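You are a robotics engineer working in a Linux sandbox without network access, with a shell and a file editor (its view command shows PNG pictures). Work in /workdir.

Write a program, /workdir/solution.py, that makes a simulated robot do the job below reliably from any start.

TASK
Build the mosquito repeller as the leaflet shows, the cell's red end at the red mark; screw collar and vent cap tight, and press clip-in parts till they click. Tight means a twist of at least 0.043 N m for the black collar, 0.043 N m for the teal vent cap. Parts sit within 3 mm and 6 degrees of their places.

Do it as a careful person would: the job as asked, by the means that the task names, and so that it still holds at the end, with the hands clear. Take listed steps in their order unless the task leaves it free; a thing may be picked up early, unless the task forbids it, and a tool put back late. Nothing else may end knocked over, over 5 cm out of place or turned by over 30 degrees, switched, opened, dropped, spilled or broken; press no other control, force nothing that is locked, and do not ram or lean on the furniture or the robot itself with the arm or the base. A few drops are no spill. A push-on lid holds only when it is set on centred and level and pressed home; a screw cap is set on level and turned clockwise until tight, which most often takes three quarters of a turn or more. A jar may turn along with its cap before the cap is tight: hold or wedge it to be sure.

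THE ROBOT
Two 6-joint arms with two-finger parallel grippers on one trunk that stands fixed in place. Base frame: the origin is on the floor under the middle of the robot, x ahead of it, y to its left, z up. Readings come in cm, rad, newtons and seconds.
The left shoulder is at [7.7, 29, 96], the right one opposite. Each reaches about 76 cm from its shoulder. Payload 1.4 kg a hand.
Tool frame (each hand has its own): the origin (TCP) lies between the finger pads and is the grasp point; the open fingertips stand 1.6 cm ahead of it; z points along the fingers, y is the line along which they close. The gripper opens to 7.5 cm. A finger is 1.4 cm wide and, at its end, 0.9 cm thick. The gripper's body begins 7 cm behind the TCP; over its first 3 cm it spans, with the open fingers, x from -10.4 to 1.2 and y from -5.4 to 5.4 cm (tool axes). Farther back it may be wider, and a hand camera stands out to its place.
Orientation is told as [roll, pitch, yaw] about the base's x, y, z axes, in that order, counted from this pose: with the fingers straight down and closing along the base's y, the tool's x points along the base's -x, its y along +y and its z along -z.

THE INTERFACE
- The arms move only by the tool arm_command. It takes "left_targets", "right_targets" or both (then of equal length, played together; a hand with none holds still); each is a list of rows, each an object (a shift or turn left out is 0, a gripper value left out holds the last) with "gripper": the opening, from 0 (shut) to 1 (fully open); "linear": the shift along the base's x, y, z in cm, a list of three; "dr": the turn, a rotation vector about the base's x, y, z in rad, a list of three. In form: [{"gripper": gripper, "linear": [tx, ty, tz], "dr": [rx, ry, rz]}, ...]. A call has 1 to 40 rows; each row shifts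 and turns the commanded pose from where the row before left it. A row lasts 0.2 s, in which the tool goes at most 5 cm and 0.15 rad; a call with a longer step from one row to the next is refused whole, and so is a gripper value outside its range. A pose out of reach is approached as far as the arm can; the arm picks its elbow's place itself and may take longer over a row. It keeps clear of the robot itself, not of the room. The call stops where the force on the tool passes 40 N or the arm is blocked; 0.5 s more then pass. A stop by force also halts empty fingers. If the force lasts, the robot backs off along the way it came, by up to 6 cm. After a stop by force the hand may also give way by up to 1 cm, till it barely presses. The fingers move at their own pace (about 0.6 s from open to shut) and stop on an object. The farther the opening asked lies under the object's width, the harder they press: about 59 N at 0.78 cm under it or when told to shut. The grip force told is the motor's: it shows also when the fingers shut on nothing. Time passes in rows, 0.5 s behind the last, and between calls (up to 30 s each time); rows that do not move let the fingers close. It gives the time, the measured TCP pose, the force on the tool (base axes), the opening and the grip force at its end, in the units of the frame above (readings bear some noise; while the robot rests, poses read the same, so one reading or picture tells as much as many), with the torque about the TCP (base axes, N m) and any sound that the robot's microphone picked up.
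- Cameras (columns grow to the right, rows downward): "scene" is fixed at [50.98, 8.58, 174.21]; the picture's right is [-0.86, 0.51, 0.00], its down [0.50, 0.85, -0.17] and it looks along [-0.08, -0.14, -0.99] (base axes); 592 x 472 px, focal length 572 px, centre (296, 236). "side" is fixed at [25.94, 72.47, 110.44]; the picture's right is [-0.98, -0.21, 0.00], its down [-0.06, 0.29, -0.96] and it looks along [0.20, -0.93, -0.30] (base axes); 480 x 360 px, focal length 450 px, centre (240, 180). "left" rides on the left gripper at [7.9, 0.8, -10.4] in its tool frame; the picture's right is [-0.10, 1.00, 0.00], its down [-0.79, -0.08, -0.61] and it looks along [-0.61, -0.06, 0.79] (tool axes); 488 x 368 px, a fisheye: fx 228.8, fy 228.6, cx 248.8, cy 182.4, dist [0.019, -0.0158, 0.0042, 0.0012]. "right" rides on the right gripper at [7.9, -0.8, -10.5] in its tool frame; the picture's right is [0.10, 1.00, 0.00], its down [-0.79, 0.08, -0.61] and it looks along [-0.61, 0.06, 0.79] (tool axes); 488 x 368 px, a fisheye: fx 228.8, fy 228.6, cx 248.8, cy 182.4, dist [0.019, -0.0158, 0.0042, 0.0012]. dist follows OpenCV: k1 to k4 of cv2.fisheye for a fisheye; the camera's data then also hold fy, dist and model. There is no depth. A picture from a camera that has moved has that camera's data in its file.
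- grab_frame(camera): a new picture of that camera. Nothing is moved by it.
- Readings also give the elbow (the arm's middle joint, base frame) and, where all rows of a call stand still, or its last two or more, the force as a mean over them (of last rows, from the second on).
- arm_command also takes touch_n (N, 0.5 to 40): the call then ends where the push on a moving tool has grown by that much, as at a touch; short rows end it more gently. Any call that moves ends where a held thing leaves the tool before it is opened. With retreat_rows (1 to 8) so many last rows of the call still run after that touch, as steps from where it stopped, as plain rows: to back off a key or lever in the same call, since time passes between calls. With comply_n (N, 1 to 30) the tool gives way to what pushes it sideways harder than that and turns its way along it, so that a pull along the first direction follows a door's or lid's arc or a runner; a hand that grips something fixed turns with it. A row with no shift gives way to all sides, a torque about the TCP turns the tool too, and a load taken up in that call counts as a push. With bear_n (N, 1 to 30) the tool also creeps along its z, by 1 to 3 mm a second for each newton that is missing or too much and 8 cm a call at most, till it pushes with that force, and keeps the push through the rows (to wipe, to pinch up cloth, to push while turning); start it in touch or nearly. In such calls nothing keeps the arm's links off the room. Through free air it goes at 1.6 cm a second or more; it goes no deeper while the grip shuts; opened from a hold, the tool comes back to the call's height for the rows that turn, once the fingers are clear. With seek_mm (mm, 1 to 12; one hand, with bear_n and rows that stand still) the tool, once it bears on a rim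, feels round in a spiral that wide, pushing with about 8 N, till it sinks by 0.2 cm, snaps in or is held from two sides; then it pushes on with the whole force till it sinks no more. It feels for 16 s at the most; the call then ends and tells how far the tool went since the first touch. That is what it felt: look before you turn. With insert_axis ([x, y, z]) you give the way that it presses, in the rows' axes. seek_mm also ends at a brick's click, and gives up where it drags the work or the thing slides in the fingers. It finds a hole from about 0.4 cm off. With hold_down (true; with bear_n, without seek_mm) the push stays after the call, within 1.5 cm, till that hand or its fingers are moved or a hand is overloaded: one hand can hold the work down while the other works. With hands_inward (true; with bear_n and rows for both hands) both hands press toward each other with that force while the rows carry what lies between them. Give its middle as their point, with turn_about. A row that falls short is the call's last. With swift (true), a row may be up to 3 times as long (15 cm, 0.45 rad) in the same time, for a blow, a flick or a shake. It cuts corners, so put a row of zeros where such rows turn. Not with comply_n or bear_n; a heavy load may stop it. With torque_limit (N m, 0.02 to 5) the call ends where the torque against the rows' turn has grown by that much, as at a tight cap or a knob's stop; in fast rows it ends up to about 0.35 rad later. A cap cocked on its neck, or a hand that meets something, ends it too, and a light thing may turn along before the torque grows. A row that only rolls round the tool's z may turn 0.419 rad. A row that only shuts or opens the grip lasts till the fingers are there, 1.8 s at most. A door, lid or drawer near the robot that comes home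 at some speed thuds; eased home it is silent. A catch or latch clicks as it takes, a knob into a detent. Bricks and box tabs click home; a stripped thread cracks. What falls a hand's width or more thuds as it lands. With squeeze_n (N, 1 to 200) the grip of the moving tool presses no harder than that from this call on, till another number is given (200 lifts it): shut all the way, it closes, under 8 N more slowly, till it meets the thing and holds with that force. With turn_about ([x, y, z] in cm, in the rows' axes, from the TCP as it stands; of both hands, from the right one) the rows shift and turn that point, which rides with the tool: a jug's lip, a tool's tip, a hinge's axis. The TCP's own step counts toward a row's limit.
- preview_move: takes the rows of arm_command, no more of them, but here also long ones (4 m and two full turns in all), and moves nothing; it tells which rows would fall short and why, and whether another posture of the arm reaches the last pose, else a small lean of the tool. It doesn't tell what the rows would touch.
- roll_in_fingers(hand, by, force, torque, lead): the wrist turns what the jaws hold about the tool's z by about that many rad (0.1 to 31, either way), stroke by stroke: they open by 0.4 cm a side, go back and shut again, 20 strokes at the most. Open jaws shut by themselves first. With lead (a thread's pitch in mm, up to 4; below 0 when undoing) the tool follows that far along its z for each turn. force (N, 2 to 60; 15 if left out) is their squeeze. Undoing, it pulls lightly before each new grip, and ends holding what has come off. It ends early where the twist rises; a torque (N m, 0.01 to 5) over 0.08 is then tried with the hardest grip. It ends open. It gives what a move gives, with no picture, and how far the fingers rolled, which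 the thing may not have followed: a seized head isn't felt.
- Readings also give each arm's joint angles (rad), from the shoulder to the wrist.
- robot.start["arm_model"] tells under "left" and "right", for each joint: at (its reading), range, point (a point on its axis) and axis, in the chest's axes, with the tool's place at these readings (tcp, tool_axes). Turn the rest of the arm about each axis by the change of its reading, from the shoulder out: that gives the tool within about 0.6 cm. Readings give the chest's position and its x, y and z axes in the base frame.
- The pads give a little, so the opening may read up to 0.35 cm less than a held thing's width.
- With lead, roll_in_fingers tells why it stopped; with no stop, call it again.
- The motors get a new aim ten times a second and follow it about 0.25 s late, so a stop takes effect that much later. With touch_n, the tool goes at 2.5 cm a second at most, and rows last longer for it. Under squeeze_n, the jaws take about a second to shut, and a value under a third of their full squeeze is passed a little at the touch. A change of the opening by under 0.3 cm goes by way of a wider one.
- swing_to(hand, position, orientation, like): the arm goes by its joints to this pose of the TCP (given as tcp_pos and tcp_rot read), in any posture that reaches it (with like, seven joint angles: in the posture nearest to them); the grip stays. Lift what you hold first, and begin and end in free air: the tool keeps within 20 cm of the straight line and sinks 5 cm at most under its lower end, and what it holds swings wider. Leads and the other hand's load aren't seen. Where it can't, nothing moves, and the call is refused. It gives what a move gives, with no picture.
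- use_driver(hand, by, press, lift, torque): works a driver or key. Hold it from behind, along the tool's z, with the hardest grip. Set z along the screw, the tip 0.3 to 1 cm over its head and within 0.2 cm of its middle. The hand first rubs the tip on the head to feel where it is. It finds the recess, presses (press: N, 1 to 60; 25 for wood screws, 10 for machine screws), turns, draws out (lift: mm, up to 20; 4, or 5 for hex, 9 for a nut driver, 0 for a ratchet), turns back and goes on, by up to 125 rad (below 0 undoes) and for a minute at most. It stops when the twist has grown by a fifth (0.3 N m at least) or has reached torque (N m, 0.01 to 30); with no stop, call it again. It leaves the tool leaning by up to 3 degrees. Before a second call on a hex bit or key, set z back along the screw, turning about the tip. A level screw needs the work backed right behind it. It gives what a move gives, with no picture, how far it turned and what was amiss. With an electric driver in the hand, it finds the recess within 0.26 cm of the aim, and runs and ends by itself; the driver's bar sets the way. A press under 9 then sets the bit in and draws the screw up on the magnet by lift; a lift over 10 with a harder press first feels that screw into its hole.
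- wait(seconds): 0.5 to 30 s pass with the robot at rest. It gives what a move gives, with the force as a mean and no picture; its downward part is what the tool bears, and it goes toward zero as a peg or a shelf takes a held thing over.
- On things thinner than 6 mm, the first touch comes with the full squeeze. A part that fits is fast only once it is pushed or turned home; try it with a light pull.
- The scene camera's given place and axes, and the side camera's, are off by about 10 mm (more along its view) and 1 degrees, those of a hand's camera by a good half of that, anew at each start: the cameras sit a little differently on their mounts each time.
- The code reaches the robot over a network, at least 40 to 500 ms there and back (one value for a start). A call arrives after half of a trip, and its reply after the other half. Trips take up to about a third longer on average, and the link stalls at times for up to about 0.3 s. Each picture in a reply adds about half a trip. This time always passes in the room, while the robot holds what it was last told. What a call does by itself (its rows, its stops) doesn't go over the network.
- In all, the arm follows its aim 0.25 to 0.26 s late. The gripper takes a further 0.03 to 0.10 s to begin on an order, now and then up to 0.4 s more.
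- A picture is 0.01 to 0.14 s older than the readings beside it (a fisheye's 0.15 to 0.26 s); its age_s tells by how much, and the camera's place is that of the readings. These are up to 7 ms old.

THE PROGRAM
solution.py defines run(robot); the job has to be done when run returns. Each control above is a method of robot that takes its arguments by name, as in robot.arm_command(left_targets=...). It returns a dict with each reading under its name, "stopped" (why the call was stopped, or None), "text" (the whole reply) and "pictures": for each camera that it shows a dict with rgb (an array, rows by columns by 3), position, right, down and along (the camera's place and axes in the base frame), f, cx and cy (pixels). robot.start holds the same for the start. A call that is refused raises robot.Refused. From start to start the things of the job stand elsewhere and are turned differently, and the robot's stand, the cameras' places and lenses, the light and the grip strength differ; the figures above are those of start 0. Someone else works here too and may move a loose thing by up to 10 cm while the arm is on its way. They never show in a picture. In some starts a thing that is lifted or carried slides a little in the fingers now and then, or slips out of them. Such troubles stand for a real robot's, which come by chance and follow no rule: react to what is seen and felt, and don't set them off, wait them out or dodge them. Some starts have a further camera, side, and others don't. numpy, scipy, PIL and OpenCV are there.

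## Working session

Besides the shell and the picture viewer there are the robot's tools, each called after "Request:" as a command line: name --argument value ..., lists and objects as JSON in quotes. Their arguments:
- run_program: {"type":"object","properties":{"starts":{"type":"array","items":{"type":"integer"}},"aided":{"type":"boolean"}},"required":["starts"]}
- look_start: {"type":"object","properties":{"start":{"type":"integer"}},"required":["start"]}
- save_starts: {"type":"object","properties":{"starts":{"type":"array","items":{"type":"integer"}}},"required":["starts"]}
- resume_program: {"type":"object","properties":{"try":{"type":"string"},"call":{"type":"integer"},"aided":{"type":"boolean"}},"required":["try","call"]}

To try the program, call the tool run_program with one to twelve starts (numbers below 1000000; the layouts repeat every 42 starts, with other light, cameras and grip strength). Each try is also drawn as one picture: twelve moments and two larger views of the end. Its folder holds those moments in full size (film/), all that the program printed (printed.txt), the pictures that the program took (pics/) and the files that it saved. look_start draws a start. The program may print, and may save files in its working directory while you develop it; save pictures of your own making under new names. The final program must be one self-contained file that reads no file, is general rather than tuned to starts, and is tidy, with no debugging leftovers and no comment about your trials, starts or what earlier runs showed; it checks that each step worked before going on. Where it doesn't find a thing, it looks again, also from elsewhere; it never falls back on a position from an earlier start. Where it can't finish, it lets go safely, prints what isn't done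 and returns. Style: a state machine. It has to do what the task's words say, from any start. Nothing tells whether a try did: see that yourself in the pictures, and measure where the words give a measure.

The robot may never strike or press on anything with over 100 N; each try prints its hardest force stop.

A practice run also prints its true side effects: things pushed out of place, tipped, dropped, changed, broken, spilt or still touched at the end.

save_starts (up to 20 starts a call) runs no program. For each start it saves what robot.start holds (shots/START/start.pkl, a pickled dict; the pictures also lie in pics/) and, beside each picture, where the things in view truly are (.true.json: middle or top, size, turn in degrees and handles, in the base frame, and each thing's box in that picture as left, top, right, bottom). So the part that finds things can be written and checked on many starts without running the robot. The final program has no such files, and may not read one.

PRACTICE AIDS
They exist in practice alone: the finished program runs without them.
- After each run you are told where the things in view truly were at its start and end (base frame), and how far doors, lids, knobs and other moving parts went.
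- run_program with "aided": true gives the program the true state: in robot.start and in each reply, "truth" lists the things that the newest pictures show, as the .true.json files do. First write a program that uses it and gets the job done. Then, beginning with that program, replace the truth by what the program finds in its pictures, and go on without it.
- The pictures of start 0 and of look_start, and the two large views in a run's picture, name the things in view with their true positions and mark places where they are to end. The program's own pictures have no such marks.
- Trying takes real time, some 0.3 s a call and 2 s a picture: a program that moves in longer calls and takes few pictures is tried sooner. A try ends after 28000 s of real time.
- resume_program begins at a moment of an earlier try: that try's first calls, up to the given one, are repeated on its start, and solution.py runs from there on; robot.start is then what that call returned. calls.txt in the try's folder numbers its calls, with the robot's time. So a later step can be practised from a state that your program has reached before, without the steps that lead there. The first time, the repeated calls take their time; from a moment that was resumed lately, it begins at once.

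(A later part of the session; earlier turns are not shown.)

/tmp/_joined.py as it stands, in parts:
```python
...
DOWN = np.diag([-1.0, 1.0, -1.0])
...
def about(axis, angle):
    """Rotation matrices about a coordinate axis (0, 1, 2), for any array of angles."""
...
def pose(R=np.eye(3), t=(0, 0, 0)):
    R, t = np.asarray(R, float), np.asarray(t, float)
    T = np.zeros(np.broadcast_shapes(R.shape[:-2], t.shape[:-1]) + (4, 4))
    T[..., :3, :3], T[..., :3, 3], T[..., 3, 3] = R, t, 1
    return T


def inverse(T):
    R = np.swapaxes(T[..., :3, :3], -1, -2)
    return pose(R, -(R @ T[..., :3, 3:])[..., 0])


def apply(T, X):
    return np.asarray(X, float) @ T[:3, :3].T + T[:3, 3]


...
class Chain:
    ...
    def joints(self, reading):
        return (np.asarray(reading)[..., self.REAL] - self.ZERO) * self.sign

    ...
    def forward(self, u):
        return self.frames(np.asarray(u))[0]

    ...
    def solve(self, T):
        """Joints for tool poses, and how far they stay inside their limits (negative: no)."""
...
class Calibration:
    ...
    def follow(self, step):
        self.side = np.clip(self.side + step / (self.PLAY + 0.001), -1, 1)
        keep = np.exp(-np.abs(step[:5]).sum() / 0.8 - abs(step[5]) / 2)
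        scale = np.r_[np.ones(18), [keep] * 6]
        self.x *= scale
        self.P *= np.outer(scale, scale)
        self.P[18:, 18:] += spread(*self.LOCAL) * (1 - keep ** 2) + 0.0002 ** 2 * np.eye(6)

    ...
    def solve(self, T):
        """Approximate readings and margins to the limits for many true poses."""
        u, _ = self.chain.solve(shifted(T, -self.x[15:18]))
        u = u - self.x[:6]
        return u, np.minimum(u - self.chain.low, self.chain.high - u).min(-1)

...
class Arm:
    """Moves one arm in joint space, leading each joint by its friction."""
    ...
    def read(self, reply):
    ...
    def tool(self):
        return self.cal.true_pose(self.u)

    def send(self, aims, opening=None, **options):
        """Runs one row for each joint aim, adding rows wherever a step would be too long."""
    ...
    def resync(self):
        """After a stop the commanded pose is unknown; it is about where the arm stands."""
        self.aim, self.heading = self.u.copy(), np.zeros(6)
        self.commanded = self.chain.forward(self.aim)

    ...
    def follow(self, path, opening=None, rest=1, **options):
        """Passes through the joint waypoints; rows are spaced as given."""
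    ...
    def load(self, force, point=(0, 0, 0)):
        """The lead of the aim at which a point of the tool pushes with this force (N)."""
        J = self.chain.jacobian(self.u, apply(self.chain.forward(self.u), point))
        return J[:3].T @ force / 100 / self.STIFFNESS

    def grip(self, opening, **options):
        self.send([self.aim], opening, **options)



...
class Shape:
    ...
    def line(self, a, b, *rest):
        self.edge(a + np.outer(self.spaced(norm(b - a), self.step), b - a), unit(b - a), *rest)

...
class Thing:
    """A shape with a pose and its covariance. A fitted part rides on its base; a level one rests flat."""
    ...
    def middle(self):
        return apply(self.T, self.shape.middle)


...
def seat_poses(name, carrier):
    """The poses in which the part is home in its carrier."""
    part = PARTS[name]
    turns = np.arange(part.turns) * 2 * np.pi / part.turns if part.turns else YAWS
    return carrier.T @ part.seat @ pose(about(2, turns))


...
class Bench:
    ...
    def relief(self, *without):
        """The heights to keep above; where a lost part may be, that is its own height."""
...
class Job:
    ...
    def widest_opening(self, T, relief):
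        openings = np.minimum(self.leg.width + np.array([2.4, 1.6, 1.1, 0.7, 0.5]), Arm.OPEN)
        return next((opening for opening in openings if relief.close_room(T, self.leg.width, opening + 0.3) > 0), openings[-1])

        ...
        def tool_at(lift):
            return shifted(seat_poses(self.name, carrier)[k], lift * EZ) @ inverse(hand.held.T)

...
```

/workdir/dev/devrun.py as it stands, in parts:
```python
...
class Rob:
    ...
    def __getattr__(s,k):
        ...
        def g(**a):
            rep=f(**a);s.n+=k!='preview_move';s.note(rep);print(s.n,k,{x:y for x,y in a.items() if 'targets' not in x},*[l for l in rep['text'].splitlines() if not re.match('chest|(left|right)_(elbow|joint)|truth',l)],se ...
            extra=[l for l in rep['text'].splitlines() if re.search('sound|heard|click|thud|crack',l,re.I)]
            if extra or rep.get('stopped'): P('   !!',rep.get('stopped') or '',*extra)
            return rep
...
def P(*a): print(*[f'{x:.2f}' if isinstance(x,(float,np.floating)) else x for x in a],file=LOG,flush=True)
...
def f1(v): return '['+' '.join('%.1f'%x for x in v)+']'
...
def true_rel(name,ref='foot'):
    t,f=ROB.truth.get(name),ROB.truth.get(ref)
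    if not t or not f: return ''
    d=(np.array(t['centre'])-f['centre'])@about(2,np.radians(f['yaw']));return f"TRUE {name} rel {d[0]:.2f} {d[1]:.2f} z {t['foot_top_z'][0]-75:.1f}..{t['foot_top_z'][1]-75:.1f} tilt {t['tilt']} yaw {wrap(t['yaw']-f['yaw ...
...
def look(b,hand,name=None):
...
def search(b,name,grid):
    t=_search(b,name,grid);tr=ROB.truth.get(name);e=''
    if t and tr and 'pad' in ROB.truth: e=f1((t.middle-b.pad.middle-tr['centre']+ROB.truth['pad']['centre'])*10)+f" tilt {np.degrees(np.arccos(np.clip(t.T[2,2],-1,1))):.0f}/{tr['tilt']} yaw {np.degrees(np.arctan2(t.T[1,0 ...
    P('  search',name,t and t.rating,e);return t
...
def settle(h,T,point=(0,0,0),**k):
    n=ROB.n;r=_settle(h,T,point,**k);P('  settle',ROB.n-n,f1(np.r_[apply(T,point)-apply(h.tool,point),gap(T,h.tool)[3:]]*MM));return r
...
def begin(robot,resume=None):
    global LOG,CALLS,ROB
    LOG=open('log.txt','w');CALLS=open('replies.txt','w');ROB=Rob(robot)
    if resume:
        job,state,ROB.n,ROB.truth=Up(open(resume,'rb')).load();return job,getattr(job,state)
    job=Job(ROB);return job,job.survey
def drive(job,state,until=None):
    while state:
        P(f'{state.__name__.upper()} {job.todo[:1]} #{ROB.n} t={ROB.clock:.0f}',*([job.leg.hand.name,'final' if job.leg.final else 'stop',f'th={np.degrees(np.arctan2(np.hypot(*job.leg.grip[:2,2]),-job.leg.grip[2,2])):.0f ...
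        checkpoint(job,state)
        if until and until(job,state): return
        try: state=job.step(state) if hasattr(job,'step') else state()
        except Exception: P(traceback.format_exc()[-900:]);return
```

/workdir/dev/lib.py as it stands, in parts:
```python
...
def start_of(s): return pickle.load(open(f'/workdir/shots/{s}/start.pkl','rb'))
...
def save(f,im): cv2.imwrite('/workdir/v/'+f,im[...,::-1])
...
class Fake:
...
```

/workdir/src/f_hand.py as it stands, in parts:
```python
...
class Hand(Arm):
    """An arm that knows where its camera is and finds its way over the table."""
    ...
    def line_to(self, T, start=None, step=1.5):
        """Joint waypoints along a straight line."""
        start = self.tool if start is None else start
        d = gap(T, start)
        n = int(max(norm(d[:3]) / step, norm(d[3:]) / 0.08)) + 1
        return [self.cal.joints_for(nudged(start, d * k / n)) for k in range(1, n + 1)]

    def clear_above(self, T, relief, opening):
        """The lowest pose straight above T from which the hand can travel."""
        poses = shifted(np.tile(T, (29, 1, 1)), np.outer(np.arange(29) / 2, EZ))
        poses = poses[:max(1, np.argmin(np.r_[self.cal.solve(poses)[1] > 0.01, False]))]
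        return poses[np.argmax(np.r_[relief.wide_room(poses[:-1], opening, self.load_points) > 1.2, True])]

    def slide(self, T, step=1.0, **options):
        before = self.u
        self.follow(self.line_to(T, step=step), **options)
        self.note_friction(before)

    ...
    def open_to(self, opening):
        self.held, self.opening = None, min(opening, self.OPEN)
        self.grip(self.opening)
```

Request:
run_program --starts '[30]' --aided true

```text
start 30: the program ran to its end; ended at 279 s after 159 calls; force stops 0; side effects: mh lens on the floor; picture: runs/012_start30/film.png
truly, at the start (base frame, cm): weighted heater foot middle [39.0, 20.0, 76.6], turned -90.0 degrees; green heater cell middle [44.8, -18.5, 77.1], turned -90.0 degrees; amber refill middle [46.1, 6.1, 79.1], turned 89.0 degrees; beige wick middle [46.0, -12.0, 79.4], turned -90.0 degrees; teal cell cover middle [39.2, -30.5, 75.9], turned -36.0 degrees; white wick holder middle [46.9, 12.9, 75.7], turned -97.0 degrees; black collar middle [30.0, -11.0, 77.5], turned 157.0 degrees; white heater shell middle [28.4, 17.4, 78.7], turned -141.0 degrees; brown heating ring middle [38.8, -5.7, 77.1], turned -90.0 degrees; teal vent cap middle [32.0, 2.4, 77.6], turned 94.0 degrees; orange button cap middle [39.8, 9.5, 75.8], turned -171.0 degrees; green lamp lens middle [28.7, -22.8, 75.8], turned 150.0 degrees; grey parts pad middle [38.8, -7.5, 75.7], turned -90.0 degrees; mosquito repeller leaflet middle [61.5, 2.0, 88.3], turned -90.0 degrees
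truly, at the end (base frame, cm): weighted heater foot middle [39.0, 20.0, 76.6], turned -90.0 degrees; green heater cell middle [39.0, 17.7, 77.4], turned -90.0 degrees; amber refill middle [46.2, 6.4, 79.1], turned 90.0 degrees; beige wick middle [46.4, -11.7, 79.4], turned -90.0 degrees; teal cell cover middle [38.9, 17.8, 78.3], turned -91.0 degrees; white wick holder middle [46.9, 12.9, 75.7], turned -97.0 degrees; black collar middle [30.3, -11.0, 77.5], turned 158.0 degrees; white heater shell middle [28.4, 17.4, 78.7], turned -141.0 degrees; brown heating ring middle [39.1, -5.5, 77.1], turned -89.0 degrees; teal vent cap middle [32.2, 2.5, 77.6], turned 95.0 degrees; orange button cap middle [39.8, 9.5, 75.8], turned -171.0 degrees; green lamp lens middle [-22.1, -40.9, 0.7], turned 143.0 degrees; grey parts pad middle [39.1, -7.3, 75.7], turned -89.0 degrees; mosquito repeller leaflet middle [61.5, 2.0, 88.3], turned -90.0 degrees
```

```bash
cd /workdir/runs/012*; cat log.txt | cut -c1-170
```

```text
SURVEY ['cell'] #0 t=0
  #4 look r  [-12.0 5.7 1.6 0.1 -1.0 -0.3]
  #7 look r  [0.5 0.7 -0.4 0.2 -0.1 -0.4]
  #10 look r  [0.5 -0.6 -0.6 -0.2 0.0 0.3]
  #13 look r  [1.5 -0.0 0.3 0.1 0.0 -0.4]
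  #17 look l  [-8.0 8.0 0.9 0.1 1.6 -0.2]
  #20 look l  [-1.8 1.2 5.2 0.3 -0.3 0.2]
  #23 look l  [-0.8 -0.8 -1.6 0.0 -0.1 -0.2]
  #26 look l  [0.8 -0.5 -1.3 -0.2 -0.1 -0.3]
  search foot 1.10 [0.7 1.6 0.4] tilt 0/0 yaw -90/-90.0
  search shell 0.95 [-0.3 1.3 0.2] tilt 0/0 yaw 40/-141.0
  search cap 1.13 [-0.2 -0.4 0.1] tilt 0/0 yaw 135/94.0
  search cover 0.97 [-0.4 0.2 0.5] tilt 0/0 yaw 144/-36.0
  search refill 0.76 [0.7 0.2 0.1] tilt 0/0 yaw -90/89.0
  search cell 1.14 [-0.8 0.1 -0.2] tilt 90/90 yaw 1/-90.0
  search ring 1.20 [-0.1 -0.2 0.2] tilt 0/0 yaw 91/-90.0
  search collar 0.77 [-1.1 -0.0 0.2] tilt 0/0 yaw -33/157.0
  search button 0.87 [0.3 0.6 0.0] tilt 0/0 yaw -116/-171.0
  search lens 0.76 [-0.3 0.1 -0.0] tilt 0/0 yaw -179/150.0
  search holder 0.81 [0.8 1.0 0.0] tilt 0/0 yaw -35/-97.0
  search wick 0.98 [-0.2 0.1 0.5] tilt 0/0 yaw -65/-90.0
LOCATE ['cell'] #26 t=53
PLAN ['cell'] #26 t=53
PICK ['cell'] #26 t=53 right stop th=90 4.03
  #30 look r  [2.1 -0.1 -0.1 0.0 0.3 -0.3] cell 0.91 [0.9 -0.1 0.0 -0.0 -0.0 -0.2]
  #33 look r  [-1.1 -0.6 -1.2 -0.1 0.3 -0.0] cell 0.74 [0.1 0.0 0.0 0.0 -0.0 0.1]
  settle 4 [-0.1 -0.1 0.2 0.0 0.1 0.0]
SET_DOWN ['cell'] #39 t=88
  #42 look r  [-0.3 -0.9 -2.0 -0.2 0.2 -0.1] held 0.80 [0.4 0.1 0.5 0.0 -0.3 0.3]
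  settle 3 [0.6 0.3 -1.0 0.1 -0.2 0.1]
  #50 look r  [0.2 -0.2 -0.2 -0.0 0.0 0.1] cell 0.99 [0.9 2.7 0.0 0.0 -0.0 -0.1]
LOCATE ['cell'] #50 t=104
PLAN ['cell'] #50 t=104
PICK ['cell'] #50 t=104 left final th=90 0.54
  #54 look l  [4.1 -1.6 1.9 -0.1 -0.4 0.2] cell 1.16 [-0.0 -0.6 0.0 -0.0 -0.0 0.3]
  #57 look l  [0.5 0.6 -0.5 0.0 -0.0 0.0] cell 1.09 [0.1 0.1 0.0 -0.0 -0.0 -0.2]
  settle 5 [-2.5 2.4 -1.7 0.4 0.3 -0.1]
FIT ['cell'] #64 t=130
  #67 look l  [1.7 -0.3 -0.2 -0.4 -0.2 0.1] foot 1.14 [-0.8 -1.4 0.1 -0.0 -0.0 0.5] held 0.94 [1.4 -0.4 -2.1 0.0 0.6 -0.3]
  #70 look l  [1.0 0.2 -0.7 0.0 -0.1 0.3] foot 1.15 [0.3 -0.2 0.0 -0.1 0.0 -0.0] held 0.92 [0.4 -0.2 -1.1 -0.0 0.7 -0.1]
  settle 5 [0.0 0.5 0.4 0.2 0.0 0.1]
  #77 look l  [-0.6 -0.3 -0.8 0.0 0.2 -0.0] foot 1.11 [-0.1 0.1 0.0 -0.0 0.0 0.0] held 0.89 [-0.0 0.5 0.7 -0.0 -0.6 0.2]
  settle 5 [1.2 -0.3 -0.6 -0.3 -0.4 0.3]
INSERT ['cell'] #82 t=153
   start [-1.2 0.3 13.6] F [-5.4 1.5 1.1] w 1.67
   down [1.6 -0.7 11.5] F [0.9 0.0 4.2] w 1.67
  #85 look l  [0.6 -0.3 0.7 0.0 -0.1 0.1] foot 1.15 [-0.1 -0.2 0.0 -0.1 0.0 0.0] held 0.93 [-0.1 0.1 -0.0 0.0 0.0 0.1]
   seen [2.4 -0.8 12.1] F [-0.3 0.7 5.0] w 1.67
   TRUE cell rel 2.30 0.40 z 2.2..4.3 tilt 89 yaw -1
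  #89 look l  [-0.3 -0.0 -0.3 -0.1 0.1 0.0] cell -0.01 [-0.2 0.2 0.1 -0.1 0.0 -0.2]
   TRUE cell rel 2.20 0.30 z 1.3..4.4 tilt 81 yaw -2
LOCATE ['cover'] #89 t=162
PLAN ['cover'] #89 t=162
PICK ['cover'] #89 t=162 right stop th=0 4.99
  #93 look r  [0.0 -1.2 0.5 -0.1 0.1 0.2] cover 1.15 [-0.1 0.0 0.0 -0.0 0.0 -0.0]
  #96 look r  [-0.1 -0.4 -0.2 -0.0 -0.0 0.0] cover 1.05 [0.1 -0.5 -0.0 -0.0 0.0 0.3]
  settle 3 [0.1 -0.3 0.7 -0.1 0.1 0.1]
SET_DOWN ['cover'] #101 t=185
  #104 look r  [-1.1 -0.6 -0.7 -0.1 0.1 0.1] held 0.99 [-0.2 -0.1 -0.2 0.1 0.4 0.0]
  settle 1 [0.6 -0.0 0.1 0.1 -0.2 -0.0]
  #110 look r  [0.2 -0.5 0.3 -0.0 -0.1 -0.1] cover 1.06 [0.4 0.0 -0.0 -0.0 -0.0 0.1]
LOCATE ['cover'] #110 t=202
PLAN ['cover'] #110 t=202
PICK ['cover'] #110 t=202 left final th=0 1.62
  #115 look l  [0.5 -0.3 0.9 -0.3 -0.1 -0.2] cover 1.13 [0.3 0.3 -0.0 0.0 0.0 -0.4]
  #118 look l  [0.4 1.1 -0.9 0.2 -0.1 -0.1] cover 1.05 [-0.2 0.2 -0.0 0.0 -0.0 0.2]
  settle 1 [-0.7 0.2 -0.8 0.0 -0.0 0.3]
FIT ['cover'] #121 t=225
  #124 look l  [1.1 0.0 0.7 -0.2 -0.2 0.4] foot 1.13 [-0.1 -0.5 0.0 -0.0 -0.0 -1.0] held 1.16 [-1.1 -0.0 0.4 -0.1 -0.4 -0.4]
  #127 look l  [-0.4 -0.3 -1.0 -0.2 0.1 -0.3] foot 1.14 [-0.0 -0.1 0.0 -0.0 -0.0 0.1] held 1.17 [-0.2 -0.0 0.2 -0.0 -0.1 -0.0]
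  settle 2 [0.2 0.1 -0.1 0.0 -0.1 -0.1]
  #131 look l  [0.5 0.1 -0.2 0.0 -0.1 0.0] foot 1.14 [-0.0 0.0 0.0 -0.0 0.0 0.0] held 1.18 [-0.1 0.0 0.1 -0.0 0.0 -0.0]
  settle 2 [-0.2 -0.2 -0.3 -0.1 -0.0 0.0]
INSERT ['cover'] #133 t=241
   start [0.2 0.2 6.8] F [0.3 -0.2 2.2] w 2.57
   down [-0.2 0.2 4.1] F [-3.2 1.0 5.7] w 2.57
   push3 [-0.1 -0.1 3.8] F [0.8 -0.6 8.0] w 2.57
   push6 [-0.2 0.0 3.0] F [-2.8 0.7 10.6] w 2.57
   push10 [-0.0 0.3 1.7] F [-3.4 0.4 14.8] w 2.57
   push15 [0.0 0.4 1.1] F [0.2 -0.3 18.6] w 2.57
   push22 [0.2 0.8 -0.6] F [-1.4 -0.1 25.0] w 2.57
   unload [0.9 -0.2 0.7] F [0.1 0.7 8.4] w 2.57
  #142 look l  [-0.4 -0.1 1.6 -0.0 0.1 -0.0] foot 1.12 [0.5 -0.2 -0.0 -0.0 0.0 -0.1] held 1.15 [-0.1 0.0 -0.2 -0.0 -0.1 0.2]
   seen [0.1 -0.2 2.4] F [-1.0 0.4 5.9] w 2.57
   TRUE cover rel 2.20 -0.10 z 2.4..4.3 tilt 1 yaw -1
  #146 look l  [-0.4 -0.3 -1.3 -0.0 0.1 -0.2] cover 0.97 [-0.7 -0.1 -0.0 0.1 0.0 -0.0]
   TRUE cover rel 2.20 -0.10 z 2.4..4.3 tilt 0 yaw -1
LOCATE ['lens'] #146 t=258
PLAN ['lens'] #146 t=258
PICK ['lens'] #146 t=258 left final th=30 4.72
  #149 look l  [-1.0 0.2 -2.6 0.2 -0.1 -0.5] lens 0.80 [0.1 1.3 0.0 -0.0 0.0 -0.1]
  #152 look l  [-0.5 -0.5 -0.7 -0.1 -0.0 -0.1] lens 0.91 [-0.0 -0.0 0.0 -0.0 0.0 -0.1]
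  settle 5 [0.3 1.2 -1.8 0.0 0.2 0.2]
   !! stopped in row 5 (left hand): the held thing left the tool; the commanded pose is now the measured one heard: thud
e "/workdir/dev/devrun.py", line 84, in drive
    try: state=job.step(state) if hasattr(job,'step') else state()
                                                           ~~~~~^^
  File "/tmp/_joined.py", line 1644, in pick
    hand.slide(shifted(hand.tool, 2 * EZ), 0.6)
    ~~~~~~~~~~^^^^^^^^^^^^^^^^^^^^^^^^^^^^^^^^^
  File "/tmp/_joined.py", line 977, in slide
    self.follow(self.line_to(T, step=step), **options)
    ~~~~~~~~~~~^^^^^^^^^^^^^^^^^^^^^^^^^^^^^^^^^^^^^^^
  File "/tmp/_joined.py", line 324, in follow
    self.send(aims + aims[-1:] * rest, opening, **options)
    ~~~~~~~~~^^^^^^^^^^^^^^^^^^^^^^^^^^^^^^^^^^^^^^^^^^^^^
  File "/tmp/_joined.py", line 305, in send
    raise Trouble(f"the {self.name} arm was stopped: {reply['stopped']}")
lib.Trouble: the left arm was stopped: stopped in row 5 (left hand): the held thing left the tool; the commanded pose is now the measured one
```

```bash
cd /workdir; cat > dev/sheet.py <<'E'
import sys,glob,cv2,numpy as np
run=glob.glob('/workdir/runs/'+sys.argv[1]+'*')[0];ims=[]
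for n in sys.argv[2:]:
    half=n.endswith('h');n=int(n.rstrip('h'));f=glob.glob(f'{run}/L{n:04d}_*.png')[0];im=cv2.imread(f);cv2.putText(im,str(n),(3,14),0,.5,(0,255,255),1);ims+=[im[:,:240]]+([] if half else [im[:,240:]])
c=min(len(ims),4);ims+=[ims[0]*0]*(-len(ims)%c)
cv2.imwrite('/workdir/v/a.png',cv2.vconcat([cv2.hconcat(ims[k:k+c]) for k in range(0,len(ims),c)]))
E
python3 dev/sheet.py 012 57 77 85 89 149 152; grep -E '^15[2-9] ' runs/012*/replies.txt | cut -c1-330 | sed 's/left_//g'
```

```text
152 | grab_frame | {'camera': 'left'} | taken
153 | arm_command | {} | clock: 271.2 | tcp_pos: [28.48, -22.64, 78.29] | tcp_rot: [0.025, -0.545, -1.705] | ft_force: [-0.4, -1.8, 2.8] | ft_torque: [0.14, 0.04, 0.06] | gripper_width: 3.57 | grasp_force: 0.1 | right_tcp_pos: [28.37, -43.96, 96.7] | right_tcp_rot: [-0.016, 0.002, -0.546] | right_ft
154 | arm_command | {} | clock: 272.2 | tcp_pos: [28.6, -22.66, 78.18] | tcp_rot: [0.03, -0.546, -1.709] | ft_force: [1.4, -5.7, 2.6] | ft_torque: [0.04, 0.05, 0.02] | gripper_width: 3.57 | grasp_force: 0.0 | right_tcp_pos: [28.37, -43.96, 96.7] | right_tcp_rot: [-0.016, 0.002, -0.546] | right_ft_fo
155 | arm_command | {} | clock: 273.2 | tcp_pos: [28.59, -22.68, 78.21] | tcp_rot: [0.026, -0.548, -1.707] | ft_force: [-4.9, 7.2, -0.6] | ft_torque: [-0.03, -0.11, -0.02] | gripper_width: 3.57 | grasp_force: 0.1 | right_tcp_pos: [28.37, -43.96, 96.7] | right_tcp_rot: [-0.016, 0.002, -0.546] | right
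156 | arm_command | {} | clock: 274.4 | tcp_pos: [28.64, -22.55, 78.33] | tcp_rot: [0.025, -0.539, -1.702] | ft_force: [-4.7, 8.0, 1.0] | ft_torque: [-0.23, 0.0, -0.12] | gripper_width: 3.57 | grasp_force: 0.0 | right_tcp_pos: [28.36, -43.96, 96.7] | right_tcp_rot: [-0.016, 0.002, -0.546] | right_ft
157 | arm_command | {} | clock: 275.4 | tcp_pos: [28.68, -22.53, 78.38] | tcp_rot: [0.025, -0.537, -1.7] | ft_force: [-2.7, 2.8, 1.7] | ft_torque: [-0.07, -0.02, -0.11] | gripper_width: 3.57 | grasp_force: 0.0 | right_tcp_pos: [28.36, -43.96, 96.7] | right_tcp_rot: [-0.016, 0.003, -0.546] | right_ft
158 | arm_command | {} | clock: 276.7 | tcp_pos: [28.34, -22.63, 78.43] | tcp_rot: [0.011, -0.543, -1.695] | ft_force: [-4.1, 3.4, 1.0] | mean force: [-2.81, 1.74, 1.61] | ft_torque: [-0.06, -0.08, -0.04] | gripper_width: 1.01 | grasp_force: 57.3 | right_tcp_pos: [28.36, -43.96, 96.7] | right_t
159 | arm_command | {} | clock: 278.7 | tcp_pos: [28.22, -22.26, 79.59] | tcp_rot: [0.01, -0.529, -1.689] | ft_force: [-0.4, 0.3, -0.5] | ft_torque: [0.02, -0.01, 0.01] | gripper_width: 0.01 | grasp_force: 43.5 | right_tcp_pos: [28.38, -43.97, 96.69] | right_tcp_rot: [-0.017, 0.002, -0.546] | right_
```

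View /workdir/v/a.png

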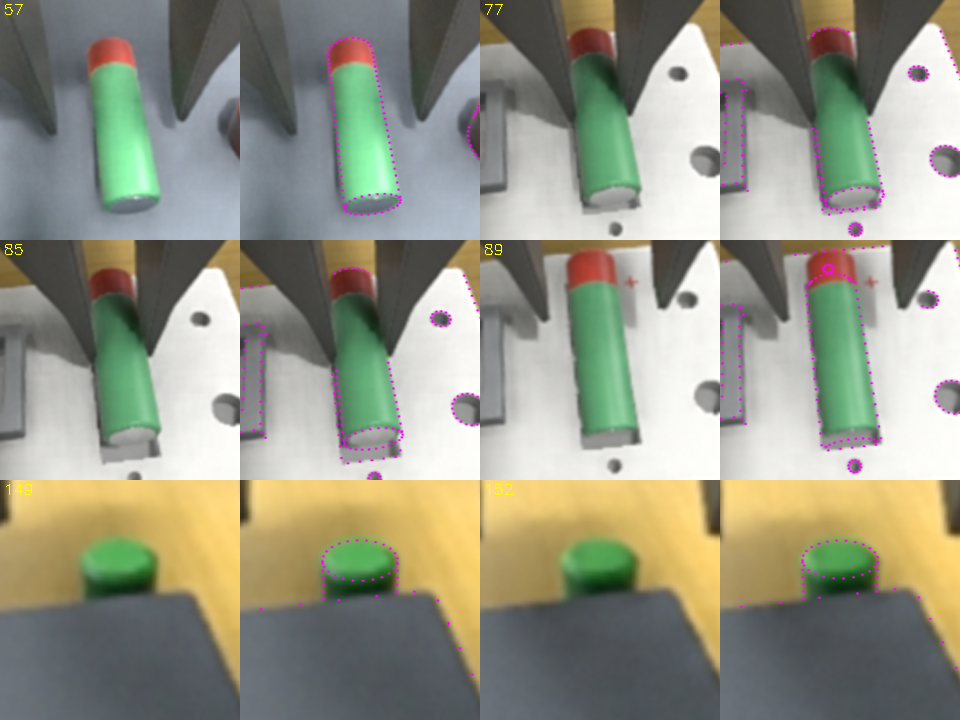

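```bash
cd /workdir; python3 dev/sheet.py 012 118 131 142 146
```

```text
(no output)
```

View /workdir/v/a.png

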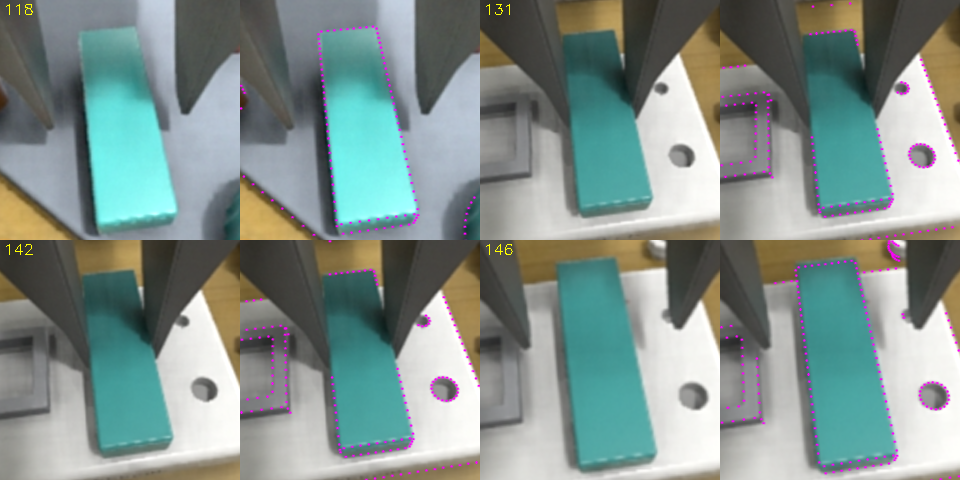

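```bash
cd /workdir; cp solution.py dev/exp1.py; cat > solution.py <<'E'
import sys
sys.path.insert(0,'/workdir/dev')
from lib import *
def run(robot):
    h=Hand(robot,'left');rng=np.random.default_rng(1);out=[]
    for pos,yaw,tilt in(((40,22,88),0.3,0),((30,5,90),-1.2,.3)):
        T=pose(about(2,yaw)@about(1,-tilt)@DOWN,pos);h.slide(T,3);u0=h.u.copy()
        d=h.heading.copy()
        for i in range(70):
            rev=(rng.random(6)<.2)|((h.u-u0)*d>.03)
            step=rng.choice([.001,.002,.003,.005],6)*d
            aim=h.aim+step
            d=np.where(rev,-d,d);aim=np.where(rev,h.u+d*np.array([7,21,13,13,11,10])*1e-3*rng.uniform(.6,1.2,6),aim)
            a,b=h.aim.copy(),h.u.copy();rows=1 if i<35 else 3
            h.send(np.linspace(a,aim,rows+1)[1:]);u1=h.u.copy();r=robot.wait(seconds=.5);h.read(r)
            out.append((a,b,aim,u1,h.u.copy(),d.copy(),rev,r['left_joint angles'],r['left_tcp_pos'],r['left_tcp_rot']))
    pickle.dump(out,open('fr.pkl','wb'))
E
```

```text
(no output)
```

Request:
run_program --starts '[30]' --aided true

```text
start 30: the program ran to its end; ended at 373 s after 282 calls; force stops 0; side effects: none; picture: runs/013_start30/film.png
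truly, at the start (base frame, cm): weighted heater foot middle [39.0, 20.0, 76.6], turned -90.0 degrees; green heater cell middle [44.8, -18.5, 77.1], turned -90.0 degrees; amber refill middle [46.1, 6.1, 79.1], turned 89.0 degrees; beige wick middle [46.0, -12.0, 79.4], turned -90.0 degrees; teal cell cover middle [39.2, -30.5, 75.9], turned -36.0 degrees; white wick holder middle [46.9, 12.9, 75.7], turned -97.0 degrees; black collar middle [30.0, -11.0, 77.5], turned 157.0 degrees; white heater shell middle [28.4, 17.4, 78.7], turned -141.0 degrees; brown heating ring middle [38.8, -5.7, 77.1], turned -90.0 degrees; teal vent cap middle [32.0, 2.4, 77.6], turned 94.0 degrees; orange button cap middle [39.8, 9.5, 75.8], turned -171.0 degrees; green lamp lens middle [28.7, -22.8, 75.8], turned 150.0 degrees; grey parts pad middle [38.8, -7.5, 75.7], turned -90.0 degrees; mosquito repeller leaflet middle [61.5, 2.0, 88.3], turned -90.0 degrees
truly, at the end (base frame, cm): weighted heater foot middle [39.0, 20.0, 76.6], turned -90.0 degrees; green heater cell middle [44.8, -18.5, 77.1], turned -90.0 degrees; amber refill middle [46.1, 6.1, 79.1], turned 89.0 degrees; beige wick middle [46.0, -12.0, 79.4], turned -90.0 degrees; teal cell cover middle [39.2, -30.5, 75.9], turned -36.0 degrees; white wick holder middle [46.9, 12.9, 75.7], turned -97.0 degrees; black collar middle [30.0, -11.0, 77.5], turned 157.0 degrees; white heater shell middle [28.4, 17.4, 78.7], turned -141.0 degrees; brown heating ring middle [38.8, -5.7, 77.1], turned -90.0 degrees; teal vent cap middle [32.0, 2.4, 77.6], turned 94.0 degrees; orange button cap middle [39.8, 9.5, 75.8], turned -171.0 degrees; green lamp lens middle [28.7, -22.8, 75.8], turned 150.0 degrees; mosquito repeller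 leaflet middle [61.5, 2.0, 88.3], turned -90.0 degrees; grey parts pad middle [38.8, -7.5, 75.7], turned -90.0 degrees
```

```bash
cd /workdir/dev; cat > t15.py <<'E'
from lib import *
o=pickle.load(open(glob.glob('/workdir/runs/013*/fr.pkl')[0],'rb'));print(o[0][7:])
a,b,aim,u1,u,d,rev=[np.array([r[k] for r in o]) for k in range(7)]
im=np.full((720,1100,3),255,np.uint8)
for j in range(6):
  for half in(0,1):
    sl=slice(70*half,70*half+70);m=u[sl,j].mean();X=np.arange(70)*7.7+5+550*half
    for arr,c in((aim[sl,j]-u[sl,j],(255,0,0)),(u[sl,j]-m,(0,0,0)),(u1[sl,j]-m,(0,160,0))):
        cv2.polylines(im,[np.int32(np.c_[X,60+120*j-arr*2000]*16)],False,c,1,cv2.LINE_AA,4)
    cv2.line(im,(0,60+120*j),(1100,60+120*j),(200,200,200))
    mv=(u[sl,j]-b[sl,j])*d[sl,j]>.0012;lag=(aim-u)[sl,j]*1000
    print(j,half,*['%.1f+-%.1f'%(lag[mv&(d[sl,j]==s)].mean(),lag[mv&(d[sl,j]==s)].std()) for s in(-1,1)],'late %.2f'%((u-u1)[sl,j].std()*1000),end=' | ')
  print()
save('a.png',im)
E
python3 t15.py
```

```text
([0.173, 0.499, 0.0, 1.616, 1.035, 1.567, 0.48], [39.73, 22.04, 87.64], [0.002, 0.009, 0.307])
0 0 -4.2+-1.8 4.0+-2.3 late 0.67 | 0 1 -42.8+-6.1 -37.9+-3.7 late 1.08 | 
1 0 -23.0+-5.8 17.6+-2.1 late 0.72 | 1 1 2.8+-12.7 11.7+-11.6 late 1.95 | 
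2 0 -11.6+-3.9 12.1+-2.7 late 0.84 | 2 1 2.6+-12.9 7.2+-16.1 late 1.48 | 
3 0 -9.7+-1.8 6.3+-2.0 late 1.16 | 3 1 -9.4+-15.6 5.6+-8.7 late 1.85 | 
4 0 -9.1+-1.9 9.4+-1.9 late 0.87 | 4 1 -24.9+-8.8 -7.3+-8.5 late 1.61 | 
5 0 -8.0+-1.9 8.6+-3.4 late 1.00 | 5 1 -69.2+-6.6 -56.6+-5.4 late 4.96 | 
```

View /workdir/v/a.png

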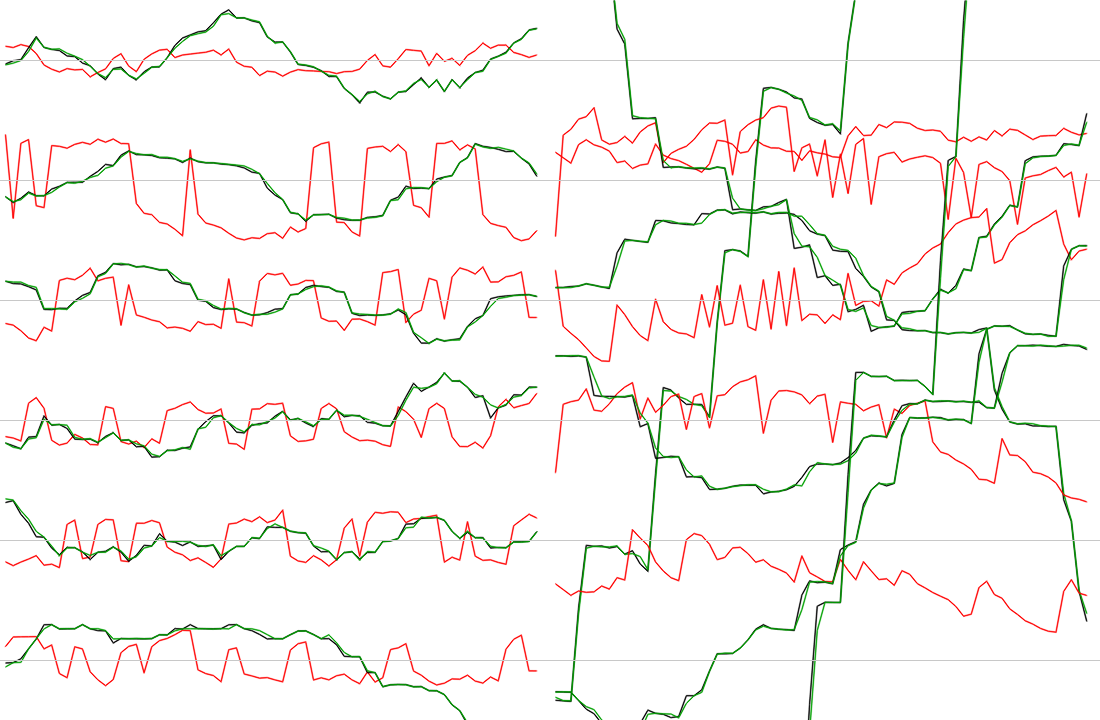

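```bash
cd /workdir/dev; cat > t15.py <<'E'
from lib import *
o=pickle.load(open(glob.glob('/workdir/runs/013*/fr.pkl')[0],'rb'))
a,b,aim,u1,u,d,rev,q,pos,rot=[np.array([r[k] for r in o]) for k in range(10)]
h=Arm(Fake(start_of(30)),'left');T=pose(Rotation.from_euler('xyz',rot).as_matrix()@DOWN,pos);v=h.chain.solve(T)[0];e=(v-h.chain.joints(q))*1000
print(e[:70].mean(0),e[:70].std(0),e[70:].mean(0),e[70:].std(0))
for j in range(6):
    print(j,' '.join('%+.0f/%.1f'%((aim[i,j]-v[i,j])*1000,(v[i,j]-v[i-1,j])*1000) for i in range(14,44)))
print(T[70,:3,3],h.chain.forward(aim[70])[:3,3],T[139,:3,3],h.chain.forward(aim[139])[:3,3])
E
python3 t15.py; cd ../runs/013*; ls; sed -n 140,146p calls.txt
```

```text
[-0.29  0.15 -0.41  0.39  0.05  0.42] [0.74 0.87 0.99 1.09 0.81 0.81] [-0.22  0.45 -0.9   0.36  0.22  0.36] [0.71 0.95 1.17 1.09 0.95 0.9 ]
0 +0/6.0 +3/-0.1 -3/-3.8 -6/-2.6 +1/3.9 +3/2.6 +5/0.5 +6/3.6 +1/6.8 +3/2.8 +3/2.5 +4/0.5 +4/1.2 +5/3.9 +3/4.3 +6/2.2 -0/-4.5 -3/0.6 -3/-1.7 -7/-1.0 -5/-6.7 -5/-3.0 -7/0.0 -6/-4.0 -5/-6.3 -5/-1.2 -4/-1.4 -6/-0.7 -6/-3.0 -6/-0.7
1 +22/-1.9 +19/6.1 +17/3.6 -12/-2.6 -16/-0.9 -17/-0.2 -21/-0.8 -22/-0.7 -25/0.8 -27/-3.2 +15/3.3 -16/-3.1 -22/0.4 -22/-1.1 -23/-0.6 -26/0.5 -29/-0.6 -30/-0.6 -29/-2.0 -29/-1.1 -27/-6.7 -26/-4.4 -28/-2.8 -24/-4.9 -26/-1.5 -25/-2.6 +17/1.6 +19/0.3 +19/1.0 -21/-1.9
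2 +10/6.2 -13/-1.9 +10/-1.7 -6/-0.3 -9/1.1 -10/-0.7 -10/-1.4 -14/0.5 -12/-6.9 -14/0.1 -15/-1.6 -11/-6.5 -11/-1.8 -13/-1.6 -15/-0.6 +11/-0.7 -10/-0.3 -11/-1.9 -12/-1.5 +10/0.8 +14/0.2 +12/3.0 +13/0.9 +9/4.9 +8/1.5 +12/1.5 +9/3.6 -9/-0.9 -10/-1.6 -9/-2.5
3 +7/-0.0 -10/-3.0 -14/2.4 -11/-4.2 -14/-0.9 -9/-5.3 -12/0.5 +5/2.8 +5/1.5 +8/-0.0 +8/1.3 +6/7.4 +2/5.5 +4/1.0 +7/-0.3 -12/-2.3 -12/-4.3 -15/-0.2 +5/3.7 +6/0.3 +7/1.4 +9/1.8 +10/1.9 -9/-2.4 -11/-0.0 -12/-0.6 -8/-4.9 +6/5.0 +8/0.6 +5/5.3
4 +11/1.4 -10/-1.9 -10/-4.6 +8/3.8 +8/5.0 +10/-1.2 +10/5.4 -5/-1.4 -5/-2.2 -9/0.5 -9/-0.6 -10/0.1 -11/-1.0 -14/1.0 -10/-7.1 +8/3.7 +8/2.9 +10/-0.8 +9/4.5 +11/0.0 +9/5.1 +9/0.9 +14/0.0 -7/-4.4 -10/-0.0 -12/1.0 -9/-5.8 -9/-4.6 -12/0.0 -11/-2.7
5 -11/-6.1 +4/1.0 +6/0.8 +6/0.7 -6/-1.9 +7/0.5 +10/1.5 +11/0.3 +13/3.3 +14/0.2 +15/1.5 -6/-0.4 -7/-1.2 -8/0.2 -12/0.8 +5/0.8 +7/-0.5 -8/-0.6 -7/-2.4 -10/-0.0 -8/-4.3 -11/2.0 -12/-0.0 +6/0.1 +7/3.3 +9/-0.8 -9/-2.6 -10/-0.3 -10/-1.0 -8/-2.3
[30.55  6.14 89.98] [29.65  4.67 90.56] [44.12 18.44 99.38] [43.71 16.85 98.68]
calls.txt
film
film.png
fr.pkl
pics
printed.txt
solution.py
140 183.6 s arm_command
141 184.9 s wait
142 189.7 s arm_command
143 190.8 s arm_command
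144 192.1 s wait
145 193.2 s arm_command
146 194.5 s wait
```

```bash
cd /workdir; cat > solution.py <<'E'
import sys
sys.path.insert(0,'/workdir/dev')
import devrun as D
from devrun import *
def notes(r): return [l for l in r['text'].splitlines() if not re.match('clock|chest|left|right|truth',l)]
def insert(self):
    hand,part,bench,name=self.leg.hand,self.part,self.bench,self.name;tool_at,tip=self.tool_at,self.tip;del self.tool_at,self.tip
    def rel(tag): P('  ',tag,f1((apply(hand.tool,tip())-apply(tool_at(0),tip()))*10),'F',f1(hand.force),'w',hand.width)
    rel('start')
    hand.follow(hand.line_to(tool_at(part.entry-.15),step=0.3));rel('down')
    hand.heading[:]=0;hand.send([hand.u+hand.load(-3*EZ,tip())]);rel('relax')
    r=D.ROB.arm_command(**{hand.name+'_targets':[{}]*2},bear_n=12,seek_mm=4,insert_axis=[0,0,-1]);hand.read(r);hand.resync();P('  ',*notes(r));rel('seek')
    bench.look(hand,part.carrier);rel('seen');P('  ',true_rel(name))
    T=hand.tool@hand.held.T
    if part.fixing==SCREW:
        r=D.ROB.roll_in_fingers(hand=hand.name,by=12,force=15,torque=.06,lead=2);hand.read(r);hand.resync();P('  ',*notes(r))
    hand.open_to(self.widest_opening(hand.tool,bench.relief()))
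    foot=bench.things['foot'];S=seat_poses(name,bench.things[part.carrier]);bench.things[name]=Thing(name,inverse(foot.T)@min(S,key=lambda S:norm(gap(S,T))),base=foot)
    hand.slide(hand.clear_above(hand.tool,bench.relief(),hand.width))
    bench.look(hand,name);P('  ',true_rel(name))
    if part.fixing==CLIP:
        th=bench.things[name];top=apply(th.T,th.shape.corners)[:,2].max()+(0.3 if name=='cell' else 0);R=hand.tool[:3,:3]
        at=lambda z:pose(R,np.r_[th.middle[:2],top+z]-R[:,2]*1.6)
        hand.grip(1.2 if name=='ring' else 2 if name=='shell' else 0);hand.slide(at(.9));hand.settle(at(.7),1.6*EZ,within=.15,height=.2,tilt=.03,tries=2);hand.slide(at(-.1),.3);base=hand.aim.copy()
        for F in (5,10,15,20,27):
            try: hand.send(np.linspace(hand.aim,base+hand.load(-F*EZ,1.6*EZ),3)[1:])
            except Trouble: break
            P('   press',F,f1((hand.tool-at(0))[:3,3]*10),hand.force[2])
            if any('click' in s for s in hand.sounds): break
        hand.sounds=[];hand.send([base]);hand.slide(at(2));bench.look(hand,name);P('  ',true_rel(name))
    self.todo.pop(0)
    return self.locate if self.todo else None
Job.insert=insert
def run(robot):
    job,state=begin(robot,'/workdir/runs/012_start30/ck0064.pkl')
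    job.todo.remove('lens')
    drive(job,state,lambda j,s:j.name=='wick')
E
python3 - <<'E'
s=open('/workdir/dev/devrun.py').read()
s=s.replace("if re.search('sound|heard|click|thud|crack',l,re.I)]","if re.search('sound|heard|click|thud|crack|short|reach|clear',l,re.I) and 'seek' not in a]")
open('/workdir/dev/devrun.py','w').write(s)
E
```

```text
(no output)
```

Request:
resume_program --try "runs/012_start30" --call 64 --aided true

```text
start 30: the program ran to its end; ended at 349 s after 128 calls; force stops 0; side effects: none; picture: runs/014_start30/film.png
truly, at the start (base frame, cm): weighted heater foot middle [39.0, 20.0, 76.6], turned -90.0 degrees; green heater cell middle [44.8, -18.5, 77.1], turned -90.0 degrees; amber refill middle [46.1, 6.1, 79.1], turned 89.0 degrees; beige wick middle [46.0, -12.0, 79.4], turned -90.0 degrees; teal cell cover middle [39.2, -30.5, 75.9], turned -36.0 degrees; white wick holder middle [46.9, 12.9, 75.7], turned -97.0 degrees; black collar middle [30.0, -11.0, 77.5], turned 157.0 degrees; white heater shell middle [28.4, 17.4, 78.7], turned -141.0 degrees; brown heating ring middle [38.8, -5.7, 77.1], turned -90.0 degrees; teal vent cap middle [32.0, 2.4, 77.6], turned 94.0 degrees; orange button cap middle [39.8, 9.5, 75.8], turned -171.0 degrees; green lamp lens middle [28.7, -22.8, 75.8], turned 150.0 degrees; grey parts pad middle [38.8, -7.5, 75.7], turned -90.0 degrees; mosquito repeller leaflet middle [61.5, 2.0, 88.3], turned -90.0 degrees
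truly, at the end (base frame, cm): weighted heater foot middle [39.0, 20.0, 76.6], turned -90.0 degrees; green heater cell middle [38.9, 17.7, 77.4], turned -90.0 degrees; amber refill middle [46.1, 6.1, 79.1], turned 89.0 degrees; beige wick middle [46.0, -12.0, 79.4], turned -90.0 degrees; teal cell cover middle [38.5, 15.3, 78.3], turned 90.0 degrees; white wick holder middle [46.9, 12.9, 75.7], turned -97.0 degrees; black collar middle [29.9, -11.0, 77.5], turned 157.0 degrees; white heater shell middle [28.4, 17.4, 78.7], turned -141.0 degrees; brown heating ring middle [38.8, -5.7, 77.1], turned -90.0 degrees; teal vent cap middle [32.0, 2.4, 77.6], turned 94.0 degrees; orange button cap middle [42.6, -0.4, 77.3], turned -113.0 degrees; green lamp lens middle [28.7, -22.8, 75.8], turned 150.0 degrees; grey parts pad middle [38.8, -7.5, 75.7], turned -90.0 degrees; mosquito repeller leaflet middle [61.5, 2.0, 88.3], turned -90.0 degrees
```

```bash
cd /workdir/runs/014*; grep -v -E 'look|LOCATE|PLAN|settle' log.txt | cut -c1-260
```

```text
FIT ['cell'] #64 t=127
INSERT ['cell'] #76 t=143
   start [-0.2 0.0 12.9] F [-0.9 1.3 1.4] w 1.66
   down [-0.5 0.9 10.4] F [1.1 0.9 1.3] w 1.66
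   relax [-0.4 0.9 10.5] F [-1.1 0.0 1.5] w 1.66
   the left tool went since the first touch: [-0.03, -0.01, 0.0]
   seek [0.7 1.3 5.8] F [-1.6 0.4 10.0] w 1.66
   seen [-0.2 0.4 7.4] F [-0.8 1.1 10.5] w 1.66
   TRUE cell rel 2.20 0.10 z 1.6..4.1 tilt 89 yaw -1
   TRUE cell rel 2.30 0.10 z 1.3..3.5 tilt 90 yaw 0
   press 5 [-7.4 1.9 -2.0] 17.00
   press 10 [-7.6 1.8 -2.5] 23.10
   press 15 [-7.7 2.1 -3.3] 27.10
   press 20 [-8.6 2.6 -7.2] 30.80
   press 27 [-9.8 2.8 -8.8] 36.20
   TRUE cell rel 2.30 0.10 z 1.3..3.5 tilt 90 yaw 0
PICK ['cover'] #99 t=188 right stop th=0 4.99
SET_DOWN ['cover'] #113 t=213
PICK ['cover'] #122 t=229 left final th=0 1.62
FIT ['cover'] #136 t=256
INSERT ['cover'] #154 t=278
   start [-3.0 0.3 2.8] F [-5.3 1.8 3.1] w 2.57
   down [-1.6 1.1 3.1] F [5.2 -3.0 0.9] w 2.57
   relax [-2.0 1.0 1.9] F [1.3 0.1 8.9] w 2.57
   the left tool went since the first touch: [-0.02, -0.1, -0.04]
   seek [-2.5 -0.5 1.1] F [7.4 0.0 12.0] w 2.57
   seen [-2.5 0.3 2.6] F [6.4 -0.6 10.9] w 2.57
   TRUE cover rel 2.20 -0.40 z 2.4..4.3 tilt 0 yaw 0
   TRUE cover rel 2.20 -0.40 z 2.4..4.3 tilt 0 yaw 0
   press 5 [-2.1 -1.4 3.0] 14.10
   press 10 [-2.0 -1.6 2.2] 19.80
   press 15 [-1.9 -1.6 1.4] 25.50
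   press 20 [-2.2 -1.3 0.5] 29.40
   press 27 [-4.4 -1.0 -3.4] 33.40
   TRUE cover rel 2.40 -0.40 z 2.4..4.3 tilt 0 yaw 0
PICK ['button'] #177 t=323 left final th=0 1.13
FIT ['button'] #190 t=342
   !! stopped in row 25 (left hand): the held thing left the tool; the commanded pose is now the measured one
                                  ~~~~~^^
  File "/tmp/_joined.py", line 1682, in fit
    hand.travel(hand.clear_above(tool_at(0), relief, hand.width), relief)
    ~~~~~~~~~~~^^^^^^^^^^^^^^^^^^^^^^^^^^^^^^^^^^^^^^^^^^^^^^^^^^^^^^^^^^
  File "/tmp/_joined.py", line 1005, in travel
    self.follow([*path, *[b] * bool(descent), *descent], None if self.held else opening, rest=2)
    ~~~~~~~~~~~^^^^^^^^^^^^^^^^^^^^^^^^^^^^^^^^^^^^^^^^^^^^^^^^^^^^^^^^^^^^^^^^^^^^^^^^^^^^^^^^^
  File "/tmp/_joined.py", line 324, in follow
    self.send(aims + aims[-1:] * rest, opening, **options)
    ~~~~~~~~~^^^^^^^^^^^^^^^^^^^^^^^^^^^^^^^^^^^^^^^^^^^^^
  File "/tmp/_joined.py", line 305, in send
    raise Trouble(f"the {self.name} arm was stopped: {reply['stopped']}")
lib.Trouble: the left arm was stopped: stopped in row 25 (left hand): the held thing left the tool; the commanded pose is now the measured one
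```

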